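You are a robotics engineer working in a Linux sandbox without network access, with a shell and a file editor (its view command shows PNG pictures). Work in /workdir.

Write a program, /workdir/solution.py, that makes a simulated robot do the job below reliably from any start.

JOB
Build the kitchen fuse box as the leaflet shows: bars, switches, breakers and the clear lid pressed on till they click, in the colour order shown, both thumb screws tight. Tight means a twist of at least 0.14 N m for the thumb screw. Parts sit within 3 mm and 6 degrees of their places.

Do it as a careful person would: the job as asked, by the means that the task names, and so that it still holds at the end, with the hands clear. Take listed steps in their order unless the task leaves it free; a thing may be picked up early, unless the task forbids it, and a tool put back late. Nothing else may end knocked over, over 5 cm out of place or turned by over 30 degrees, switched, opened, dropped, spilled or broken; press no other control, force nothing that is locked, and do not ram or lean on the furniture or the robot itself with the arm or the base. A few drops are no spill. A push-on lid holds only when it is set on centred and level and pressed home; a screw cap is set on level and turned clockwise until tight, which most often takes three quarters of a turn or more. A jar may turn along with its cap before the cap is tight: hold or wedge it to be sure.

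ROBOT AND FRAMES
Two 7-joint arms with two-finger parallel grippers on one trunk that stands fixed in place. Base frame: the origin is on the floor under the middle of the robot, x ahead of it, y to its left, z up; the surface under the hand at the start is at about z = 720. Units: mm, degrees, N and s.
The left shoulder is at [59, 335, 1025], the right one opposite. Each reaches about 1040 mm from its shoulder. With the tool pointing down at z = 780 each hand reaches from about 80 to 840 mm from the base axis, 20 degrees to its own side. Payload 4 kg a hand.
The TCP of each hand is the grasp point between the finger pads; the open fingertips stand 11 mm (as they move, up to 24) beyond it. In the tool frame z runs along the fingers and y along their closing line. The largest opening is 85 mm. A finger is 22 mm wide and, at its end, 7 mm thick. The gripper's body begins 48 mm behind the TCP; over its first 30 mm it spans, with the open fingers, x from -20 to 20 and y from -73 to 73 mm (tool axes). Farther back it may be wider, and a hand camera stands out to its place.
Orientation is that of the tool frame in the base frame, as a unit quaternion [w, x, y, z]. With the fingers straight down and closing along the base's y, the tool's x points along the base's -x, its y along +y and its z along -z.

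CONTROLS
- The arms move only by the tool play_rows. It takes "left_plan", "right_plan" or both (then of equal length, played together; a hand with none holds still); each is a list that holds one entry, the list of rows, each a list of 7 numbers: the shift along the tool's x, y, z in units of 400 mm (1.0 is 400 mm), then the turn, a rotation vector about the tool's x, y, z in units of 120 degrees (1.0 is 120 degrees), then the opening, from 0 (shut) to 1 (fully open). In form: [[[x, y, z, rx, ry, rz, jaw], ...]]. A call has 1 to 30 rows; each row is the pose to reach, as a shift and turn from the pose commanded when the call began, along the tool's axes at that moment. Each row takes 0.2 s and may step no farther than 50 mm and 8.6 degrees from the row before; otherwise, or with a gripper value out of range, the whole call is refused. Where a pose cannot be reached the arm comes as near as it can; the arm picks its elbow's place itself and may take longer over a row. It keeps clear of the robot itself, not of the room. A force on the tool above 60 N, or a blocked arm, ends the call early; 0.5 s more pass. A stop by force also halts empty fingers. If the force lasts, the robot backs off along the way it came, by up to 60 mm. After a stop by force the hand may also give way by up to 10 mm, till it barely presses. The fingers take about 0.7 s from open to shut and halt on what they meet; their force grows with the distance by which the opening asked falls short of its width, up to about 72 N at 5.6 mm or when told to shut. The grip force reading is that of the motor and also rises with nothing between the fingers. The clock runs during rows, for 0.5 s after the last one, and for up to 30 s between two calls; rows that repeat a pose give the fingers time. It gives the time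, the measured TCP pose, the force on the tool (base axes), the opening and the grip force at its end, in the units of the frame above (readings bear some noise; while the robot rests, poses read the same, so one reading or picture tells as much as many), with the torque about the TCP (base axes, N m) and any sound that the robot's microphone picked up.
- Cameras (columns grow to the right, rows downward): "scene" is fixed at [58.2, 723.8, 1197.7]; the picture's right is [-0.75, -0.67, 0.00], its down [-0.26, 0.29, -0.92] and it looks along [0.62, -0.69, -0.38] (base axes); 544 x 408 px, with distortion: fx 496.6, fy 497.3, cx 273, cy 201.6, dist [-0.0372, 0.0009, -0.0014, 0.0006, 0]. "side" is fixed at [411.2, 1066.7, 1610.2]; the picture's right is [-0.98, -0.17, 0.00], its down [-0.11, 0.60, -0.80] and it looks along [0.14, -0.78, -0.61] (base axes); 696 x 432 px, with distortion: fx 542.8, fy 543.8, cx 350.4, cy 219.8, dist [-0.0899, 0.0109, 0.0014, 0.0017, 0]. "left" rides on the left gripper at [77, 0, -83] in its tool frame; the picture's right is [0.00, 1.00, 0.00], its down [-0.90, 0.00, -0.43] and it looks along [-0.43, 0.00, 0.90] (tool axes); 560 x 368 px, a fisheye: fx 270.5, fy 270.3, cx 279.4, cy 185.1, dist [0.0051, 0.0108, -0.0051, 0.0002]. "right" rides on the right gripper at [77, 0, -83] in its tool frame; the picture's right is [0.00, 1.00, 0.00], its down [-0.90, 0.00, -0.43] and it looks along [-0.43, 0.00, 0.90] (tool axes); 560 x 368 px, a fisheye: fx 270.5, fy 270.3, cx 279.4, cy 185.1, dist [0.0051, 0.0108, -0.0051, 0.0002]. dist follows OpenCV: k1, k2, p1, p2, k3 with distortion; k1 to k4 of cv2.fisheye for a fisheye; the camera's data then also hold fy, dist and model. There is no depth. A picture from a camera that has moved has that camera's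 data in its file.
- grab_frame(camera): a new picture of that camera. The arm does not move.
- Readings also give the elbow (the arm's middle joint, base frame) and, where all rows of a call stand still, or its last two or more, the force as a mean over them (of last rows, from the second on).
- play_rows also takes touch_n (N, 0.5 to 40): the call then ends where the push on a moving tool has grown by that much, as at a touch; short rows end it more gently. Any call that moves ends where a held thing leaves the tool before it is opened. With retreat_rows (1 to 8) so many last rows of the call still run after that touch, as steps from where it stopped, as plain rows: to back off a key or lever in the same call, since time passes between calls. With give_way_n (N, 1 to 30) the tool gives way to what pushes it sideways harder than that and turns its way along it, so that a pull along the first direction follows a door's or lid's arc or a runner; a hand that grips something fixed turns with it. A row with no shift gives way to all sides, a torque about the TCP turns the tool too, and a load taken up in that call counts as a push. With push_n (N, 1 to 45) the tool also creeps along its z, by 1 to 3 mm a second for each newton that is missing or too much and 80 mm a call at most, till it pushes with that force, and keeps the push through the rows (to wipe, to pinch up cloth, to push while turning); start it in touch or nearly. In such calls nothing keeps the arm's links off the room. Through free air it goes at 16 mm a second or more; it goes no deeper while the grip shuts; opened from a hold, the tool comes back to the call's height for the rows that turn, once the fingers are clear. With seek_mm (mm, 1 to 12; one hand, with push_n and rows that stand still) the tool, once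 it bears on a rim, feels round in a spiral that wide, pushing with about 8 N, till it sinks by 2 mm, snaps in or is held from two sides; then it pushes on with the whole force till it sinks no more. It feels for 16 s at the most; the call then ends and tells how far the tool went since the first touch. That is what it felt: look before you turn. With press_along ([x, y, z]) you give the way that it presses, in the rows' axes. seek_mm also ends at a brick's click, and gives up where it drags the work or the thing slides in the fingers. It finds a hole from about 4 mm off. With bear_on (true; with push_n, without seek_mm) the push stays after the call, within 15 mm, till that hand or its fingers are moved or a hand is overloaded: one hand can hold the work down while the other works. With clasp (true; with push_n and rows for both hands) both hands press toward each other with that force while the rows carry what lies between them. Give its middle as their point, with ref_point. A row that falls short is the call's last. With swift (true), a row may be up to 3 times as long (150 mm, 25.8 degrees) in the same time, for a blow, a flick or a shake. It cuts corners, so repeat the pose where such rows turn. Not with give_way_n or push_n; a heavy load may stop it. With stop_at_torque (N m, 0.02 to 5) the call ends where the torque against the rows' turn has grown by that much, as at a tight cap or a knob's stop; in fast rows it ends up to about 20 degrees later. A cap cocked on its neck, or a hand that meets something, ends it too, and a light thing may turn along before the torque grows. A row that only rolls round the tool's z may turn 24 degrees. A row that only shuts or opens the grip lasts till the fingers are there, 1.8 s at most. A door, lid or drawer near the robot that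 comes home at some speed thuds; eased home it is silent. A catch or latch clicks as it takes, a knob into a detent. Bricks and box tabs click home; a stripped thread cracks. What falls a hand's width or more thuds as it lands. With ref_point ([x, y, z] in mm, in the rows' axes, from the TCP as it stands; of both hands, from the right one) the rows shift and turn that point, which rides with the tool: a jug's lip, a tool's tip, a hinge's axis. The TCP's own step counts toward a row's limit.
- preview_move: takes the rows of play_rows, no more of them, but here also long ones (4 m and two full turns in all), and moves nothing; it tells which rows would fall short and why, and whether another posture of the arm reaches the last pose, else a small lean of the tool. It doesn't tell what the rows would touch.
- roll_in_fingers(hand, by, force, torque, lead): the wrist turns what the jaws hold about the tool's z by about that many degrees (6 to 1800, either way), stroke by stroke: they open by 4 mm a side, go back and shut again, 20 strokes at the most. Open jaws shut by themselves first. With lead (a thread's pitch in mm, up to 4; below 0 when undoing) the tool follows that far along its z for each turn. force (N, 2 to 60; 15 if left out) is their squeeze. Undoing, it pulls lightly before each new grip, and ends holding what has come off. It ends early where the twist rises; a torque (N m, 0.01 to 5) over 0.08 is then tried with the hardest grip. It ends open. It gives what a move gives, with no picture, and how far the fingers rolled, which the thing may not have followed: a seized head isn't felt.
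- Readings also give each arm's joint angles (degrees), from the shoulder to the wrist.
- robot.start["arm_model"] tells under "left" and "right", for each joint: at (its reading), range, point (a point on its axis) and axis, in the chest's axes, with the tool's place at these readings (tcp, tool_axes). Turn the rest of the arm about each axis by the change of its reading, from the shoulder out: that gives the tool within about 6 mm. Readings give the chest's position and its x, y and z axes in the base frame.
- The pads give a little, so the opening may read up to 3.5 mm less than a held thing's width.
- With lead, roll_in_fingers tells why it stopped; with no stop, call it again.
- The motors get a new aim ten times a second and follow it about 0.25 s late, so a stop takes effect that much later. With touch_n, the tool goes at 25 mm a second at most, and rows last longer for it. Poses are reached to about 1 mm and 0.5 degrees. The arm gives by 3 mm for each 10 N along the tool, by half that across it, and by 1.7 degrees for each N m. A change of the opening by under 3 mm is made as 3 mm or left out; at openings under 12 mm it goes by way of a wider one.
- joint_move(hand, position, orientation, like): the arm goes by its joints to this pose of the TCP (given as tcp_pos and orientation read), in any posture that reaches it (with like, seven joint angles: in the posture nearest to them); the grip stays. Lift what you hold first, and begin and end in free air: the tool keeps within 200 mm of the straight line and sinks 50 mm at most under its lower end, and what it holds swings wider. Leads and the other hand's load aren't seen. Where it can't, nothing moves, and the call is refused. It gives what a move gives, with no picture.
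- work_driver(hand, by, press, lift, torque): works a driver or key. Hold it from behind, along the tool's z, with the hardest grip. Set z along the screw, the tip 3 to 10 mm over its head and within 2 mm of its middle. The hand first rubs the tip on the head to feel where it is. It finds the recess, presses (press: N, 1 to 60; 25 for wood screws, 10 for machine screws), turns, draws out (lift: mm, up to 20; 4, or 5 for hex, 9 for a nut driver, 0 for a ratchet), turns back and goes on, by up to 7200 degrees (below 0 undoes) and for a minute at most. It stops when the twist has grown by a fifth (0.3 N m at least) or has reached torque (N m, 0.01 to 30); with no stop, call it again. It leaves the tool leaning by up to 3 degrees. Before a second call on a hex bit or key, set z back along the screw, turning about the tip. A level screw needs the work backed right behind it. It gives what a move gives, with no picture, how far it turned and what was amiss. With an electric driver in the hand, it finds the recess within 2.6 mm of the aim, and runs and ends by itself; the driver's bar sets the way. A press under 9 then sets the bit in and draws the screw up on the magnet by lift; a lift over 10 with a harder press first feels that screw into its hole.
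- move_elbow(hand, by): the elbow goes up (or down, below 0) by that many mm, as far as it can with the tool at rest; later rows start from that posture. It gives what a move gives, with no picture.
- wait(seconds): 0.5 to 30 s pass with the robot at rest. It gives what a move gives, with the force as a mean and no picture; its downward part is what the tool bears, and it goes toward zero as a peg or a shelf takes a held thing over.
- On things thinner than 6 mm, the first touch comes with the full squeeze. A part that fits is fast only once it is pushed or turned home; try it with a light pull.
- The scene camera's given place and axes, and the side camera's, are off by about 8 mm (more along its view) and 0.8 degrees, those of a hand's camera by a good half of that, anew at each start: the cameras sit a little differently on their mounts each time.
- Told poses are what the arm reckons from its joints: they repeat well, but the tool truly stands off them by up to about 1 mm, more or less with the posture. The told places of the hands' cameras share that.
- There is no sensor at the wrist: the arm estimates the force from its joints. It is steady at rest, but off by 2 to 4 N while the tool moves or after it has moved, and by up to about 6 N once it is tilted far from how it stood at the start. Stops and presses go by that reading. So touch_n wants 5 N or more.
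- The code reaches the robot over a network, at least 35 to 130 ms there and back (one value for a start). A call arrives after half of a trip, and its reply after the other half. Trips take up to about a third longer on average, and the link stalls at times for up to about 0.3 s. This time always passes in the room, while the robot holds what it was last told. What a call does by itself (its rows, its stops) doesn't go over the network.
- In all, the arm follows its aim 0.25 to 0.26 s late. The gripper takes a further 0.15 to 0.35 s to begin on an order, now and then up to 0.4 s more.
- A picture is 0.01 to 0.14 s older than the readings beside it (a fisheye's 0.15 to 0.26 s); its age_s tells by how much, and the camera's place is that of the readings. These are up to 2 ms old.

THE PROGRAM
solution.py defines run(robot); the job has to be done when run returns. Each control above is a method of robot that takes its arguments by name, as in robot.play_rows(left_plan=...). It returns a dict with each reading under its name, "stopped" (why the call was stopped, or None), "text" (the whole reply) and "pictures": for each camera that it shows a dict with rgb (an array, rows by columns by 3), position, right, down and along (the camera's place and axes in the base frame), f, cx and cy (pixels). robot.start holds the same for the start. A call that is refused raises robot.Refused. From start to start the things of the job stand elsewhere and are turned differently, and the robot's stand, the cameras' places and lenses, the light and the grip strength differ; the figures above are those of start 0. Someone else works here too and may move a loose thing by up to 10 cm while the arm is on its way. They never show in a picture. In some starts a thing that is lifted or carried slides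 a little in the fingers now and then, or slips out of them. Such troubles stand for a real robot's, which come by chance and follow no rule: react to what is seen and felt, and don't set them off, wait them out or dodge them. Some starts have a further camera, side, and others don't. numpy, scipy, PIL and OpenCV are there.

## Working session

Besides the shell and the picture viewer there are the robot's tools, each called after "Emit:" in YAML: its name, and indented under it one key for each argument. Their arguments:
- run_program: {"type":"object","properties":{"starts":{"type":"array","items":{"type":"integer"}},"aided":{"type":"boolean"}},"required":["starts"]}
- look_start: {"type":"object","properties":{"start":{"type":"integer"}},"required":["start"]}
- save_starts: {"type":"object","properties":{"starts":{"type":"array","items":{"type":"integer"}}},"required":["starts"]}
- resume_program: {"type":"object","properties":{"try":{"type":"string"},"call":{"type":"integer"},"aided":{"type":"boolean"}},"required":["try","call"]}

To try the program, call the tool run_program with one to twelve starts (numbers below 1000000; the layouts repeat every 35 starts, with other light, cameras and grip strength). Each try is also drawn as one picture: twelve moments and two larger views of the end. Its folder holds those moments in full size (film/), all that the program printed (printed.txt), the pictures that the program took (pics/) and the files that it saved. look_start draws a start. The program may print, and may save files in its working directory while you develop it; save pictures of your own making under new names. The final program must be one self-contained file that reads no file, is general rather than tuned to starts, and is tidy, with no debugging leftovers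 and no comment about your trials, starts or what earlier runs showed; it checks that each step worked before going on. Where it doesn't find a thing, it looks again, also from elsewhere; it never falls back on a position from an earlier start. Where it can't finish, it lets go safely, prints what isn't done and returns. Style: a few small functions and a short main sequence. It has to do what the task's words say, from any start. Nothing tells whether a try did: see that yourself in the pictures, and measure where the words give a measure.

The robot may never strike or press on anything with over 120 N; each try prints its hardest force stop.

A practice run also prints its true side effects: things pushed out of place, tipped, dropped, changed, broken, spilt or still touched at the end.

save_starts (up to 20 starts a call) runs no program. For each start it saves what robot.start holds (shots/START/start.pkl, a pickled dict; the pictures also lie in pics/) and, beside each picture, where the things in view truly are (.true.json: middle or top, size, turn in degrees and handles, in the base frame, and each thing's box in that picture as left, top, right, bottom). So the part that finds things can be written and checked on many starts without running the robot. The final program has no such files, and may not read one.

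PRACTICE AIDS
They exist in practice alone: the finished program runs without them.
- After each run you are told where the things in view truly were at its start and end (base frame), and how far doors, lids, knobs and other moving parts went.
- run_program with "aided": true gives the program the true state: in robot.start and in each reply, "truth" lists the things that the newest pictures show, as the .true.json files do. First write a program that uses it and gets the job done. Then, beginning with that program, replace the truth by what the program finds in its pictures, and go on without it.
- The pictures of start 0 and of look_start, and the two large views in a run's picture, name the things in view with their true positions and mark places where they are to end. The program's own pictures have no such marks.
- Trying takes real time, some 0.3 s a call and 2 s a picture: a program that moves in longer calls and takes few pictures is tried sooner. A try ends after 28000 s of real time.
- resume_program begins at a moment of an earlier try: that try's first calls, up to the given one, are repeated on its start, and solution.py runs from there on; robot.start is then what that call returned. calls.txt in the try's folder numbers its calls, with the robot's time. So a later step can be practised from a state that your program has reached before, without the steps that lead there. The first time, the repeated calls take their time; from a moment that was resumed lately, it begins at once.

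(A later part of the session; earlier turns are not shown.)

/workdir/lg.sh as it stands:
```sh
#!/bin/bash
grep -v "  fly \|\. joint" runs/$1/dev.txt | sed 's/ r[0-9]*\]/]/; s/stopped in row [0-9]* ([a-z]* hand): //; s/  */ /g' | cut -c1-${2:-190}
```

```bash
cd /workdir; cat v/o1.txt; ./lg.sh 019_start38 175 | sed -n '/HOP/,$p' | sed 's/\. play_ //' | head -150
```

```text
22 49s box0.45/0 | thu(-154,-145,15) t0 m0.54 | thu(-154,-85,15) t0 m0.45 | cle(-107,336,14) t0 m0.60
23 52s box0.41/0 | thu(-136,-95,10) t90 m0.62 | thu(118,-120,-2) t90 m0.52 | cle(-168,290,14) t0 m0.42
24 57s box0.40/0 | thu(-154,-145,15) t0 m0.46 | thu(-154,-85,15) t0 m0.44 | cle(-140,284,14) t0 m0.53
25 73s box0.42/0 | thu(-154,-85,15) t0 m0.45 | thu(-154,-145,15) t0 m0.43 | cle(-140,283,14) t0 m0.72
26 61s box0.41/0 | thu(-119,-92,10) t90 m0.59 | thu(-155,-85,15) t0 m0.45 | cle(-140,283,14) t0 m0.57
27 46s box0.43/0 | thu(-128,-140,10) t90 m0.62 | thu(124,-12,-2) t90 m0.57 | cle(-140,283,14) t0 m0.68
28 63s box0.46/0 | thu(115,-167,-2) t90 m0.51 | thu(-154,-85,15) t0 m0.44 | cle(-174,278,14) t0 m0.55
29 122s box0.39/0 | thu(-142,-128,10) t90 m0.56 | thu(-154,-85,15) t0 m0.46 | cle(-140,283,14) t0 m0.48
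30 62s box0.39/0 | busbar:d1 tilt0/0 m0.43 | thu(-154,-145,15) t0 m0.50 | thu(120,17,-2) t90 m0.46 | cle(-151,316,14) t0 m0.49
31 54s box0.39/0 | thu(-125,-89,10) t90 m0.59 | thu(118,-93,-2) t90 m0.44 | cle(-141,283,14) t0 m0.60
32 71s box0.41/0 | blank module:MISSING | thu(-154,-85,15) t0 m0.46 | thu(136,-13,-2) t90 m0.42 | cle(-140,283,14) t0 m0.54
33 65s box0.39/0 | blue bar:d1 tilt70/66 m0.43 | thu(-116,-122,10) t90 m0.56 | thu(133,-44,-2) t90 m0.44 | cle(-158,311,14) t0 m0.49
34 50s box0.40/0 | thu(-110,-95,10) t90 m0.59 | thu(-120,-151,10) t90 m0.54 | cle(-140,284,14) t0 m0.56
[109 t202] HOP thumb screw [ 836.4 -111.7 729.9] up[ 1. -0. -0.] yaw50 right w24 lean 20>6 cost 0.7 to [ 552. -304. 741.9] up [ 1. -0.3 0. ]
[109 t202] search thumb screw [ 836.4 -111.7 729.9] up[ 1. -0. -0.] yaw50
[122 t261] found [ 836.5 -112.1 729.9] up[1. 0. 0.] yaw51 0.56 TRUE main switch [ -81.5 -112.9 40.1] yaw-90.0 tilt0
[122 t261] HOP thumb screw [ 836.5 -112.1 729.9] up[1. 0. 0.] yaw51 right w24 lean 20>6 cost 0.7 to [ 552. -304. 741.9] up [ 1. -0.3 0. ]
[127 t285] sight thumb screw [-0.1 0.5 -0.2 -0. -0. -0.6] [0.5, 0.51] TRUE main switch [ -81.4 -113.4 40.3] yaw-90.0 tilt0
[135 t298] load [ 0.1 0.1 1.3 -0. 0.1 -0. ] 0.42 w21.3 g[-0.1 0. 1. ] TRUE green earth bar [-13.1 -40.8 -34.3] yaw-2.0 tilt90
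[137 t302] touch8 [ 546.5 -304.8 774.6] F [-0.8 -0.6 -0.9] M [0.13, -0.19, 0.24] the held thing left the tool
[137 t302] Trouble: the thumb screw has slipped out of the fingers
[137 t302] HOP cover [706.8 242.7 748.5] up[ 0. -0. 1.] yaw90 left w12 lean 30>30 cost 6.1 to [707.4 -41.3 789. ] up [0. 0. 1.]
[145 t317] sight cover [-0.2 -1. -1.8 -0. 0.2 0. ] [0.47, 0.46] TRUE fuse box cover [0.4 1.3 2.3] yaw-90.0 tilt0
[153 t330] load [-0.8 -0.9 0.8 0.2 -0.2 -0.1] 0.53 w12.0 g[-0.5 -0. 0.9] TRUE fuse box cover [0.2 0.4 2.8] yaw-90.0 tilt0
[153 t330] box [-0.35, 1.52, -0.88, 0.02, 0.01, 0.05] [0.58, 0.58]
[157 t334] load [ 0. -0.1 -0. -0.1 -0. -0. ] 0.53 w12.0 g[-0.5 -0. 0.9] TRUE fuse box cover [0.3 0.2 2.6] yaw-90.0 tilt0
[157 t334] box [-0.47, 1.26, -0.77, 0.02, 0.02, 0.07] [0.62, 0.62]
[159 t339] in at [-0.6 -0.3 -1.3 0. 0.1 0.2] release 0.0
[164 t345] box [-0.65, 0.2, -1.84, 0.02, 0.0, -0.01] [0.43, 0.25]
[164 t345] sight cover [ 0.5 0.7 -0.6 -0. 0.3 0.1] [0.63, 0.63, 0.63] TRUE fuse box cover [-0.2 1.4 2.5] yaw-90.0 tilt0
[164 t345] check [0.8 0.3]
[164 t345] FITTED cover
[164 t345] search thumb screw [ 552.8 -161.2 741.9] up[ 1. -0. -0.] yaw-104
[182 t379] found [ 552. -160.6 741.9] up[ 1. 0. -0.] yaw-103 0.55 TRUE cable grommet [-12. 92.6 4.1] yaw-90.0 tilt0
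[182 t379] HOP thumb screw [ 552. -160.6 741.9] up[ 1. 0. -0.] yaw-103 left w20 lean 15>0 cost 11.8 to [684. 268. 741.9] up [ 0. -1. 0.]
[188 t400] sight thumb screw [ 0. 1.3 -0.1 0. 0. 0.5] [0.57, 0.57] TRUE cable grommet [-12. 91.3 4.2] yaw-90.0 tilt0
[188 t400] Trouble: the hand has no room with the thumb screw
[188 t400] HOP thumb screw [ 552. -159.3 741.8] up[ 1. 0. -0.] yaw-102 left w20 lean 15>0 cost 2.7 to [684. 176. 741.9] up [ 0. -1. 0.]
[192 t412] sight thumb screw [ 0.1 -0.1 -0.1 0. 0. -0.3] [0.6, 0.6] TRUE cable grommet [-12.1 91.3 4.4] yaw-90.0 tilt0
[192 t412] Trouble: the hand has no room with the thumb screw
[192 t412] HOP thumb screw [ 552.1 -159.3 741.6] up[ 1. 0. -0.] yaw-103 left w20 lean 15>0 cost 4.2 to [684. 176. 741.9] up [ 0. -1. 0.]
[196 t424] sight thumb screw [ 0. 0.3 -0.2 0. 0. -0.1] [0.63, 0.63] TRUE cable grommet [-12.1 91. 4.6] yaw-90.0 tilt0
[196 t424] Trouble: the hand has no room with the thumb screw
[196 t424] HOP thumb screw [ 552.1 -159. 741.4] up[ 1. 0. -0.] yaw-103 left w24 lean 16>8 cost 0.2 to [684. 176. 741.9] up [ 1. -0.3 0. ]
[200 t442] sight thumb screw [-0.3 -0.7 -0.1 0. 0.1 -0.3] [0.53, 0.52] TRUE cable grommet [-11.8 91.8 4.7] yaw-90.0 tilt0
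[205 t451] Trouble: the thumb screw was not grasped as planned
[205 t451] search thumb screw [ 551.8 -159.8 741.3] up[ 1. 0. -0.] yaw-103
[219 t479] found [ 551.6 -159.4 741.9] up[ 1. 0. -0.] yaw-124 0.50 TRUE cable grommet [-11.6 91.4 4.1] yaw-90.0 tilt0
[219 t479] HOP thumb screw [ 551.6 -159.4 741.9] up[ 1. 0. -0.] yaw-124 left w20 lean 21>15 cost 3.2 to [684. 176. 741.9] up [ 0. -1. 0.]
[225 t502] sight thumb screw [ 0. 0.9 -0.2 0. 0. 0.7] [0.51, 0.51] TRUE cable grommet [-11.6 90.5 4.3] yaw-90.0 tilt0
[225 t502] Trouble: the hand has no room with the thumb screw
[225 t502] GIVING UP thumb screw
[225 t502] search thumb screw [ 551.8 -303.6 746.6] up[ 1. -0.3 0. ] yaw150
[239 t532] found [ 561.3 -315.3 741.9] up[1. 0. 0.] yaw159 0.56 TRUE green earth bar [-22.3 -29.7 -2.9] yaw-2.0 tilt90
[239 t532] HOP thumb screw [ 561.3 -315.3 741.9] up[1. 0. 0.] yaw159 right w20 lean 0>0 cost 10.2 to [584. 96. 741.9] up [-0. 1. 0.]
[243 t543] sight thumb screw [ 0.6 0.9 -0.1 -0. 0. 0.9] [0.45, 0.45] TRUE green earth bar [-22.8 -30.5 -2.8] yaw-2.0 tilt90
[251 t556] load [-0.8 0.3 1.3 -0. 0.1 -0.1] 0.25 w19.6 g[-0. -0. 1.] TRUE cable grommet [-89.8 -30.9 -50.7] yaw45.0 tilt90
[255 t562] HOP thumb screw [584.3 96.5 741.9] up[-0. 1. -0.] yaw-94 right w20 lean 30>60 cost 5.2 to [771. 63.9 795.8] up [0. 0. 1.]
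[260 t574] sight thumb screw [-2. -1.6 -0.6 0. -0. 0.3] [0.49, 0.49] TRUE cable grommet [-89.3 -29.9 -16.3] yaw45.0 tilt90
[270 t595] load [-0.4 0.1 0.8 0. -1.5 0. ] 0.30 w19.6 g[-0.9 -0. 0.5] TRUE fuse box cover [ -64.7 -102.5 -34. ] yaw-90.0 tilt0
[270 t595] box [1.6, -0.49, -0.58, 0.01, 0.08, 0.03] [0.49, 0.49]
[274 t599] load [-0.1 0. 0. 0. -0.2 0. ] 0.43 w19.6 g[-0.9 -0. 0.5] TRUE fuse box cover [ -65.5 -102.1 -34.3] yaw-90.0 tilt0
[274 t599] box [1.35, -0.71, -0.58, 0.01, 0.08, -0.0] [0.53, 0.53]
[276 t603] touch6 [753.8 68.5 822.7] F [-0.9 1.2 3.3] M [0.0, 0.64, -0.19] touch
[278 t606] touch6 [755.3 70. 823.8] F [-3.6 -0.7 2.9] M [-0.07, 0.49, -0.12] touch
[280 t608] touch6 [754. 69. 822.] F [0.2 0.5 1.4] M [-0.06, 0.43, -0.11] touch
[282 t611] touch6 [755.4 69.4 823.6] F [-4.3 0.5 2.4] M [-0.13, 0.39, -0.19] touch
[284 t613] in at [-1.3 0.3 5.8 -0.2 0.1 -0.3] release 4.7
[290 t620] box [1.4, -0.22, -0.88, -0.1, 0.03, 0.11] [0.55, 0.55]
[290 t620] sight thumb screw [ 1.5 -0.8 1.4 0.1 -0.6 -0.1] [0.85, 0.76, 0.82] TRUE fuse box cover [ -66.8 -102.1 -2.3] yaw-90.0 tilt0
[290 t620] check [2.2 0.6]
[298 t636] box [0.13, 1.71, -1.7, -0.05, 0.0, 0.2] [0.48, 0.49]
[301 t644] swiftTrue w19.6 g23.4 j7 48.8 [769.5 68.2 819.9] F [-2.1 -0.9 0.6] M [-0.27, -0.15, -0.05] 
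[303 t651] swiftTrue w19.6 g22.4 j7 54.7 [769.8 66.6 820.9] F [ 2.3 -4.4 -1.4] M [-0.21, 0.18, -0.23] 
[305 t659] swiftTrue w19.9 g21.2 j7 54.9 [770.2 65.4 819.3] F [ 3.7 -4.7 1.3] M [-0.15, -0.06, -0.25] 
[307 t667] swiftTrue w19.9 g23.7 j7 55.5 [770.1 66. 820.6] F [ 1.6 -4.1 -0.3] M [-0.22, -0.17, -0.16] 
[309 t674] swiftTrue w19.6 g23.7 j7 56.2 [770. 66. 819.8] F [ 0.9 -4.7 1.1] M [-0.06, -0.05, -0.15] 
[311 t682] swiftTrue w19.6 g18.8 j7 54.0 [770.2 65.3 820.8] F [ 3.2 -3.9 0.7] M [-0.33, -0.05, -0.32] 
[313 t689] swiftTrue w19.6 g18.8 j7 55.6 [770. 65.9 819.8] F [ 1.8 -3.2 -3.6] M [-0.41, -0.15, -0.18] 
[315 t696] swiftTrue w19.6 g23.7 j7 54.2 [769.8 66.1 820.9] F [ 4.3 -3.5 -0.6] M [-0.41, 0.12, -0.21] 
[317 t703] swiftTrue w19.6 g23.7 j7 53.9 [769.6 66.3 820.1] F [ 1.5 -3.5 -1.5] M [-0.41, -0.05, -0.26] 
[319 t710] swiftTrue w19.6 g18.2 j7 53.7 [769.9 65.7 820.2] F [ 1.1 -4.5 -1.4] M [-0.25, 0.19, -0.29] 
[321 t717] swiftTrue w19.6 g18.7 j7 56.6 [770. 65.8 819.4] F [ 1.1 -4.1 -0.3] M [-0.35, -0.17, -0.24] 
[323 t724] swiftTrue w19.6 g18.1 j7 55.1 [769.9 65.4 820.9] F [ 3.5 -5.4 0.1] M [-0.27, 0.08, -0.21] 
[325 t732] swiftTrue w19.6 g17.6 j7 55.7 [770.2 65.1 819.3] F [ 3.7 -4. 0.3] M [-0.39, 0.17, -0.35] 
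[327 t739] swiftTrue w19.6 g22.5 j7 56.0 [769.9 65.9 821. ] F [ 1.8 -2.6 -0.7] M [-0.25, 0.25, -0.26] 
[329 t746] swiftTrue w19.6 g24.1 j7 54.4 [769.6 65.7 819.7] F [ 0.4 -2.7 -0.6] M [-0.21, 0.04, -0.28] 
[331 t753] swiftTrue w19.6 g23.7 j7 56.2 [770. 64.8 820.8] F [ 6.9 -4.5 0.2] M [-0.16, 0.36, -0.32] 
[333 t761] swiftTrue w19.6 g19.0 j7 54.0 [769.8 65.8 820. ] F [ 2.3 -5.1 -0.2] M [-0.21, -0.03, -0.08] 
[335 t768] swiftTrue w19.6 g23.7 j7 53.7 [769.5 65.9 820. ] F [ 1.7 -4.2 0.1] M [-0.08, 0.1, -0.33] 
[337 t775] swiftTrue w19.6 g18.1 j7 54.1 [769.7 65.1 820.5] F [ 2.4 -6. 0.3] M [0.1, 0.13, -0.21] 
[339 t782] swiftTrue w19.6 g18.3 j7 53.7 [769.6 66.2 819.5] F [ 0.6 -1.7 -1. ] M [-0.38, -0.07, -0.21] 
[341 t791] swiftTrue w19.6 g18.3 j7 54.4 [769.8 65.7 820.8] F [-1. -4.2 -1.5] M [-0.31, 0.0, -0.26] 
[343 t798] swiftTrue w19.6 g17.9 j7 54.7 [770. 64.9 820.4] F [ 2.3 -5. 0. ] M [-0.13, 0.13, -0.23] 
[345 t805] swiftTrue w19.6 g17.8 j7 55.5 [769.8 65. 821.1] F [ 2. -3.7 -1.2] M [-0.54, 0.04, -0.25] 
[347 t812] swiftTrue w19.6 g18.8 j7 56.2 [769.6 64.8 819.6] F [ 4.9 -5.9 -0.9] M [-0.33, 0.18, -0.33] 
[349 t820] swiftTrue w19.6 g23.9 j7 53.9 [769.7 65. 820.8] F [ 1.1 -4.2 1.8] M [-0.27, 0.21, -0.39] 
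[351 t827] swiftTrue w19.6 g23.6 j7 55.1 [769.5 65.4 819.1] F [-0.4 -4.5 -0.7] M [-0.33, -0.19, -0.17] 
[353 t834] swiftTrue w19.6 g18.8 j7 55.4 [769.6 64.7 820.9] F [ 2.6 -6. -0.6] M [-0.19, 0.26, -0.33] 
[355 t842] swiftTrue w19.6 g18.5 j7 56.1 [769.9 64.4 819.5] F [ 3.4 -5.1 -1.3] M [-0.39, 0.04, -0.19] 
[357 t849] swiftTrue w19.6 g18.8 j7 54.7 [769.4 66. 820.6] F [-1.1 -3.8 1.2] M [-0.07, 0.06, -0.17] 
[359 t856] swiftTrue w19.6 g23.7 j7 54.1 [769.2 66. 819. ] F [ 1. -5.2 -0.5] M [0.12, 0.03, -0.15] 
[361 t864] swiftTrue w19.6 g18.3 j7 55.0 [769.5 65.6 820.5] F [ 1. -3.9 1.5] M [-0.16, 0.05, -0.41] 
[363 t872] swiftTrue w19.6 g19.8 j7 56.0 [769.4 65.9 819.9] F [ 0.7 -4. 1. ] M [-0.14, 0.01, -0.33] 
[365 t879] swiftTrue w19.6 g23.7 j7 58.1 [769.2 65.8 819.9] F [-0.5 -4.9 0.6] M [0.0, -0.1, -0.18] 
[367 t886] swiftTrue w19.6 g17.8 j7 58.2 [769.5 65. 819.8] F [ 2.2 -2.4 0.2] M [-0.44, 0.09, -0.29] 
[369 t893] swiftTrue w19.6 g19.0 j7 57.4 [769.5 65.1 819.9] F [ 2.1 -4.7 0.2] M [-0.29, 0.13, -0.31] 
[371 t900] swiftTrue w19.6 g17.2 j7 58.2 [769.2 65.8 819.8] F [ 0.4 -2.3 0.2] M [-0.35, 0.05, -0.4] 
[373 t908] swiftTrue w19.6 g25.1 j7 57.7 [769. 66.4 820.7] F [-0.8 -3.9 -0.3] M [-0.12, 0.06, 0.03] 
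[375 t915] swiftTrue w19.6 g25.3 j7 37.8 [767.8 68.2 820.3] F [ 0. -0.6 -0.5] M [0.07, 0.12, -0.11] the torque grew by the amount asked
[377 t924] swiftFalse w19.6 g24.1 j7 74.6 [768.8 68.7 820.1] F [-1.2 -1.7 2.2] M [0.0, -0.08, -0.2] 
[379 t929] swiftTrue w19.6 g22.6 j7 -23.9 [770.1 67.1 819.7] F [ 1.2 0.3 -0.5] M [0.1, 0.06, -0.15] the torque grew by the amount asked
[381 t932] Trouble: the thumb screw does not get tight
[381 t932] search thumb screw [772.5 63.1 792.5] up[0. 0. 1.] yaw90
[394 t963] found [768.1 66.1 789.5] up[-0. 0. 1.] yaw98 0.74 TRUE fuse box cover [ -62.1 -104.1 -0.5] yaw-90.0 tilt0
[397 t968] box [-1.52, 2.94, -1.54, -0.06, 0.01, 0.29] [0.48, 0.51]
[400 t977] swiftTrue w19.9 g24.0 j7 50.3 [768.3 70.8 820.5] F [-2.3 -0.1 2.2] M [-0.01, 0.07, -0.08] 
[402 t986] swiftTrue w19.9 g23.0 j7 54.9 [768.1 71.2 820.4] F [-1.9 -2.2 -2.1] M [-0.06, -0.12, -0.12] 
[404 t994] swiftTrue w19.9 g23.1 j7 57.4 [768. 71.3 820.4] F [ 0.7 -1.5 -0.1] M [-0.21, -0.1, -0.04] 
[406 t1002] swiftTrue w19.9 g24.1 j7 57.6 [768.1 70.9 820.5] F [-1.8 -1.7 -0.2] M [-0.11, 0.01, -0.17] 
[408 t1008] swiftTrue w19.6 g24.4 j7 2.3 [766.2 67.6 819.9] F [ 1. 0.6 -0.9] M [0.01, 0.16, -0.27] the torque grew by the amount asked
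[410 t1016] swiftFalse w19.6 g23.5 j7 43.4 [766.5 68.7 820.5] F [-0.9 0.2 0.3] M [-0.02, -0.02, -0.32] the torque grew by the amount asked
[412 t1022] swiftTrue w19.9 g24.4 j7 61.2 [768.3 70.2 821.2] F [-1.7 -1.7 2. ] M [-0.06, -0.11, -0.18] 
[414 t1029] swiftTrue w19.9 g24.6 j7 60.7 [767.7 71. 820.1] F [-2.3 -1.7 2. ] M [0.19, -0.09, 0.03] 
[416 t1037] swiftTrue w19.9 g23.8 j7 60.6 [767.8 70.4 821.3] F [-0.5 -1.5 1.9] M [-0.26, -0.03, -0.12] 
[418 t1043] swiftTrue w19.9 g21.8 j7 -33.0 [768.9 66.7 817.5] F [ 1.8 -1.4 0.8] M [-0.11, 0.17, -0.15] the torque grew by the amount asked
[420 t1050] swiftFalse w19.9 g24.4 j7 76.6 [768.1 70. 821. ] F [-1. -0.6 1.7] M [-0.16, 0.18, -0.02] 
[422 t1055] swiftTrue w19.6 g24.4 j7 -1.3 [767.7 66.9 819.5] F [0.2 1.2 1.1] M [-0.1, 0.23, -0.19] the torque grew by the amount asked
[424 t1063] swiftFalse w19.9 g24.0 j7 80.2 [767.9 70.6 820.1] F [-1.1 -3.6 -1.7] M [-0.33, 0.0, -0.12] 
[426 t1068] swiftTrue w19.6 g23.9 j7 -22.0 [768.5 66.7 819.8] F [ 1.3 -1.1 1.3] M [0.01, 0.33, -0.08] the torque grew by the amount asked
[428 t1073] swiftFalse w19.6 g24.2 j7 3.5 [766.3 66.9 820.3] F [-0.6 0.1 -0.4] M [-0.02, 0.19, -0.24] the torque grew by the amount asked
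[430 t1082] swiftFalse w19.9 g24.2 j7 80.2 [767.9 70.7 820.4] F [-0.8 -3.5 -1.9] M [-0.03, -0.04, -0.02] 
[432 t1090] swiftTrue w19.6 g23.7 j7 62.9 [767.9 70.9 820.8] F [-1.7 -0.1 1.5] M [-0.18, -0.12, -0.2] 
[434 t1096] swiftTrue w19.6 g22.9 j7 3.7 [767.9 66.7 820.3] F [0.1 1.4 0.4] M [-0.04, 0.12, -0.41] the torque grew by the amount asked
[436 t1101] swiftFalse w19.9 g23.0 j7 -24.4 [768.2 66.8 820.4] F [ 0.2 -0.3 -0.7] M [-0.07, -0.24, -0.23] the torque grew by the amount asked
[438 t1108] swiftFalse w19.6 g23.6 j7 78.2 [767.8 70.8 820.5] F [-3.8 -1.1 2.2] M [-0.04, -0.27, 0.03] 
[440 t1115] swiftTrue w19.6 g24.1 j7 63.1 [767.7 71.2 820. ] F [-2.5 0.1 -0.7] M [-0.27, -0.1, 0.12] 
[442 t1121] swiftTrue w19.9 g23.9 j7 -24.3 [766.2 66.4 819.8] F [ 1.5 -1.3 -0.7] M [0.1, 0.22, 0.06] the torque grew by the amount asked
[444 t1125] swiftFalse w19.6 g23.7 j7 -24.7 [766.4 66.3 820.4] F [-1.2 -0.5 1.2] M [0.06, 0.04, -0.13] the torque grew by the amount asked
[446 t1132] swiftFalse w19.6 g24.2 j7 40.2 [766.4 68.3 821. ] F [ 1.1 -1.5 1.7] M [0.25, 0.14, -0.27] the torque grew by the amount asked
[448 t1136] FITTED thumb screw
[448 t1136] HOP clear lid [564.1 244.9 746. ] up[ 0. -0. 1.] yaw90 right w53 lean 15>15 cost 3.9 to [705.8 -38.4 806.5] up [0. 0. 1.]
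[458 t1159] sight clear lid [ 1.5 -3.8 -0.5 -0.1 0. -0.2] [0.57, 0.57] TRUE cable grommet [ -72.7 -176.1 -20.5] yaw45.0 tilt90
[466 t1172] load [-0.3 -0.2 0.8 0. 0.1 -0.1] 0.48 w53.2 g[-0.3 0. 1. ] TRUE fuse box cover [ 0. -0.4 -50.5] yaw-90.0 tilt0
[466 t1172] box [0.05, -1.55, -2.02, -0.08, 0.14, -0.19] [0.39, 0.39]
[470 t1176] load [-0.1 -0. -0.2 -0. -0. -0. ] 0.48 w53.2 g[-0.3 0. 1. ] TRUE fuse box cover [ 0.5 2. -48.8] yaw-90.0 tilt0
[470 t1176] box [-0.31, -1.66, -2.06, -0.06, 0.1, -0.19] [0.39, 0.38]
[472 t1180] in at [ 0.3 -0.7 1.3 -0.1 0.1 0.1] release 0.0
[473 t1182] push_25 [706. -25.9 819.4] F [-1.4 -0.6 26.6] M [-0.62, 0.93, 0.08] heard: snap
[473 t1182] pressed [ 0.2 -1. 0. -0. 0.1 0. ] True
[475 t1186] FITTED clear lid
[480 t1196] Not done: grommet, grommet, grommet, blue bar, green bar, busbar, main switch, earth leakage switch, purple breaker, blue breaker, black breaker, black breaker, or
```

```bash
cd /workdir; ls; wc -l src/*.py
```

```text
005_start0_ba.pkl
011_start0_ba.pkl
ba.py
crop.py
dev.py
dimfit.py
e1.py
e2.py
e3.py
e4.py
ed.py
exp_common.py
geo.py
lg.sh
lib0.py
meas.py
mk.sh
mock.py
mont.py
o2.py
o3.py
o4.py
o5.py
ortho.py
p1.py
p2.py
p3.py
p4.py
pics
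rl.py
runs
shots
solution.py
src
src_ctx7
src_t40
start0
summ.py
t1.py
t10.py
t11.py
t12.py
t13.py
t14.py
t15.py
t16.py
t17.py
t18.py
t19.py
t2.py
t20.py
t21.py
t22.py
t23.py
t24.py
t25.py
t26.py
t27.py
t28.py
t29.py
t3.py
t30.py
t31.py
t32.py
t33.py
t34.py
t35.py
t36.py
t37.py
t38.py
t39.py
t4.py
t40.py
t41.py
t5.py
t6.py
t7.py
t8.py
t9.py
tail.py
v
  181 src/a_geom.py
   96 src/b_parts.py
  172 src/c_view.py
   59 src/d_kin.py
   89 src/e_arm.py
  329 src/f_bench.py
  188 src/h_plan.py
   85 src/i_kit.py
  205 src/j_world.py
  192 src/k_skills.py
   75 src/l_main.py
 1671 total
```

```bash
cd /workdir; cat src/k_*.py
```

```text
# ---------------------------------------------------------------- handling parts

HOVER = 33
TAPS = sorted(itertools.product(np.arange(-5, 6), (0, 0.8, -0.8, 1.6, -1.6)), key=lambda tap: np.hypot(tap[0], 2.7 * tap[1]))[:33]
SLIDES = np.array(sorted(itertools.product(range(-10, 11), [0], range(-10, 11), [0], np.linspace(-12, 12, 17), [0]), key=np.linalg.norm))
THREAD_PITCH, TIGHT_TWIST, STROKE, SQUEEZE = 0.8, 0.3, 8, 4


def need_room(bench, arm, part, tool, width):
    if np.isinf(Room([arm], bench.things(part), TIGHT).costs(tool, round(width), 0)).all():
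        raise Trouble(f'the hand has no room with the {part.name}')


def lower(arm, tool, height=0, **options):
    """Feels its way down to a height over a tool pose; returns how far short of that it met something."""
    column = arm.column(tool, arm.pose[2, 3] - tool[2, 3], height, along_pads=not arm.load)
    arm.move(column[0], still=1, **options)
    arm.move(*column[1:], step=5, touch_n=8)
    return arm.pose[2, 3] - column[-1, 2, 3]


def withdraw(arm):
    arm.move(*arm.column(arm.pose, 0, 30, along_pads=True)[1:], step=10)


def pick(bench, part, hop):
    """Grasps a part where the hand's camera shows it, and lifts it."""
    arm, grasp = hop.arm, inv(part.pose) @ hop.start @ hop.grasp
    bench.travel(arm, shift(0, 0, 45) @ part.pose @ grasp)
    bench.sight(part, arm.look(), [part.pose])
    tool = part.pose @ grasp
    need_room(bench, arm, part, tool, hop.width)
    if lower(arm, tool, jaw=hop.width + PLAY) > 3:
        withdraw(arm)
        part.lose('is not free for the fingers')
    miss = (inv(tool) @ arm.pose)[:3, 3]
    arm.move(jaw=0, still=1)
    if not 0.65 * hop.width < arm.width < hop.width + 3:
        arm.move(jaw=hop.width + PLAY, still=1)
        withdraw(arm)
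        part.lose('was not grasped as planned')
    arm.load, arm.held, arm.grip = part, shift(-miss * (1, 0, 1)) @ inv(hop.grasp), float(arm.width)
    part.handled, part.clicked = True, False
    withdraw(arm)


def let_go(arm):
    arm.unload()
    arm.move(jaw=arm.grip + PLAY, still=1)
    withdraw(arm)


def look_at_load(arm):
    """Takes a picture and corrects by it how the load sits in the fingers, where it may have slid."""
    view, shape = arm.look(), arm.load.shape
    pads = view.tool @ shift(0, 0, fingertip(arm.grip) - 10)
    poses = twisted(view.tool @ arm.held, pads, SLIDES)
    pose = poses[(edge_marks(view, shape, poses) - 0.03 * norm(SLIDES * (1, 1, 1, 1, 0.5, 1))).argmax()]
    arm.held = inv(view.tool) @ fit(shape, pose, [view], (), (0.6, 0.6, 0.6, 0.5, 0.8, 0.5), pads, (2, 1.2, 0.8), STEADY)[0]
    return view


def put_down(bench, arm, target):
    """Sets the load down on the bench."""
    bench.travel(arm, shift(0, 0, HOVER) @ target @ inv(arm.held))
    look_at_load(arm)
    need_room(bench, arm, arm.load, target @ inv(arm.held), arm.grip)
    if lower(arm, target @ inv(arm.held)) > 8:
        raise Trouble(f'something is in the way of the {arm.load.name}')
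    part = arm.load
    let_go(arm)
    part.place(laid_flat(part.shape, part.pose))


def set_aside(bench, arm):
    """Puts the load down somewhere else: on a steady side if the grasp allows, else as it is held."""
    part, room, now = arm.load, Room([arm], bench.things()), arm.pose @ arm.held
    for ups, on_table in itertools.product((part.steady_ups, [now[2, :3]]), (False, True)):
        rests = np.array([rest @ twin for rest in room.rests(part, ups, on_table) for twin in part.twins]).reshape(-1, 4, 4)
        costs = room.costs(rests @ inv(arm.held), round(arm.grip))[0] + 3 * (norm((rests - now)[:, :2, 3]) < 60)
        if np.isfinite(costs).any():
            put_down(bench, arm, rests[costs.argmin()])
            part.sure = False
            return
    raise Trouble(f'there is no place for the {part.name}')


def tell_way_up(bench, grommet):
    """Looks along a standing grommet: if its groove is on top, the mat shows through that short of the far corner."""
    over = shift(GROMMET.centre) @ turn(X, 180) @ shift(-GROMMET.centre)
    grommet.place(grommet.pose if grommet.pose[2, 2] > 0 else grommet.pose @ over)
    tools = grommet.pose @ grommet.twins @ turn(Z, 90) @ shift(35, 0, 55) @ DOWN
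    costs = Room(bench.arms, []).costs(tools, FULL_OPENING)
    arm, side = np.unravel_index(costs.argmin(), costs.shape)
    bench.travel(bench.arms[arm], tools[side])
    view = bench.arms[arm].look()
    bench.sight(grommet, view, [grommet.pose])
    core = GROMMET.blocks[-1]
    _, back, up = carry(inv(grommet.pose), view.pose[None, :3, 3])[0] - GROMMET.high * Z
    line = [(0, reach * back / up - np.sign(back) * core.half[1], GROMMET.high[2]) for reach in (5.5, 1.5, -2)]
    rubber, probe, mat = view.tones(carry(grommet.pose, np.array(line)))
    grommet.place(grommet.pose @ over if norm(probe - mat) < norm(probe - rubber) else grommet.pose)
    grommet.tumbled = False


def aim(bench, arm, seat):
    """The tool pose that brings the load on to its seat, by one picture of both."""
    view = look_at_load(arm)
    return bench.box_in(view, (arm.load.shape, view.tool @ arm.held)) @ seat @ inv(arm.held)


def feel_in(arm, tool, release):
    """Lowers the load on to its seat, tapping round the aim, mostly along the pads, until it is in its guides."""
    height, across = arm.pose[2, 3] - tool[2, 3], unit(tool[:3, 1] * (1, 1, 0))
    for along, aside in TAPS:
        spot = shift(along * np.cross(across, Z) + aside * across) @ tool
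        arm.move(shift(0, 0, height - arm.pose[2, 3] + tool[2, 3]) @ arm.pose, shift(0, 0, height) @ spot)
        arm.move(shift(0, 0, release - 1) @ spot, step=3, touch_n=6)
        height = arm.pose[2, 3] - tool[2, 3]
        if height < arm.load.entry:
            return height
        height = max(height + 2, arm.load.entry + 4)
    raise Trouble(f'the {arm.load.name} does not go in')


def press_home(arm):
    """Presses the load down, harder each time, until it clicks; the push leans back as the arm's own leans out."""
    way = unit(0.2 * unit((arm.kinematics.shoulder - arm.pose[:3, 3]) * (1, 1, 0)) - Z)
    for force in (25, 35, 45, 45):
        if not arm.load.clicked:
            arm.move(still=8, push_n=force, press_along=(way @ arm.pose[:3, :3]).tolist())
    if not arm.load.clicked:
        raise Trouble(f'the {arm.load.name} does not click')


def insert(bench, arm, target):
    """Puts the load in its place in the box and lets go."""
    part, seat = arm.load, inv(bench.base.pose) @ target
    release, seat[2, 3] = seat[2, 3] - part.seat[2, 3], part.seat[2, 3]
    bench.travel(arm, shift(0, part.sidestep, HOVER) @ bench.base.pose @ seat @ inv(arm.held))
    tool = aim(bench, arm, seat)
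    need_room(bench, arm, part, shift(0, 0, release + 2) @ tool, arm.grip)
    lower(arm, shift(0, part.sidestep, 0) @ tool, HOVER)
    arm.move(still=2)
    left = feel_in(arm, aim(bench, arm, seat), release) - release
    if part.snaps:
        press_home(arm)
    elif left > 1.5:
        arm.move(shift(0, 0, -left) @ arm.pose, step=3, touch_n=12)
    let_go(arm)
    part.fit_in(bench.base.pose) if part.snaps else check(bench, arm, part)


def check(bench, arm, part):
    """Looks at a part that has just been put in."""
    part.sure = False
    bench.travel(arm, arm.pose)
    view = arm.look()
    box = bench.box_in(view)
    bench.sight(part, view, [box @ part.seat, part.pose], (1.5, 1.5, 2, 2, 2, 2), 0.5)
    sunk = max((box @ part.seat - part.pose)[2, 3], 0)
    part.place(shift(0, 0, sunk) @ bench.base.pose @ inv(box) @ part.pose)
    part.sure = True


def tighten(bench, screw):
    """Turns a screw that stands in its hole down, stroke by stroke, until it resists three times running."""
    grip, count = screw.grips[0], len(screw.twins)
    costs = bench.room(screw).holds(screw, [grip], bench.base.pose @ screw.seat, 40)
    costs = np.max([np.roll(costs, k, 1) for k in range(STROKE)], 0) + grip.costs
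    if not np.isfinite(costs).any():
        raise Trouble('there is no room to turn the screw')
    arm, twin, grasp = np.unravel_index(costs.argmin(), costs.shape)
    arm, angles = bench.arms[arm], (twin - np.arange(STROKE)) * 360 / count
    stroke = np.array([shift(0, 0, THREAD_PITCH * (angle - angles[-1]) / 360) @ screw.seat @ turn(Z, angle) @ grip.tools[grasp] for angle in angles])
    bench.travel(arm, shift(0, 0, 45) @ bench.base.pose @ stroke[0], *bench.base.pose @ stroke)
    stroke, stalls = bench.box_in(arm.look()) @ stroke, 0
    if lower(arm, stroke[0], jaw=grip.width + PLAY + 2) > 3:
        screw.lose('is not free for the fingers')
    for _ in range(40):
        arm.move(arm.pose, *stroke[1:], jaw=grip.width - SQUEEZE, stop_at_torque=TIGHT_TWIST, swift=not stalls)
        done, gripped = norm(apart(stroke, arm.pose)[:, 3:]).argmin(), arm.width > grip.width - 2
        stalls = stalls + 1 if 'torque' in arm.stopped and (done < 5 or not stalls) else 0
        arm.move(arm.pose, *stroke[:max(done, 1)][::-1], jaw=grip.width + PLAY + 2, swift=True)
        if stalls == 3 or not gripped:
            break
    withdraw(arm)
    if stalls < 3:
        screw.lose('does not get tight')
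    screw.fit_in(bench.base.pose)
```

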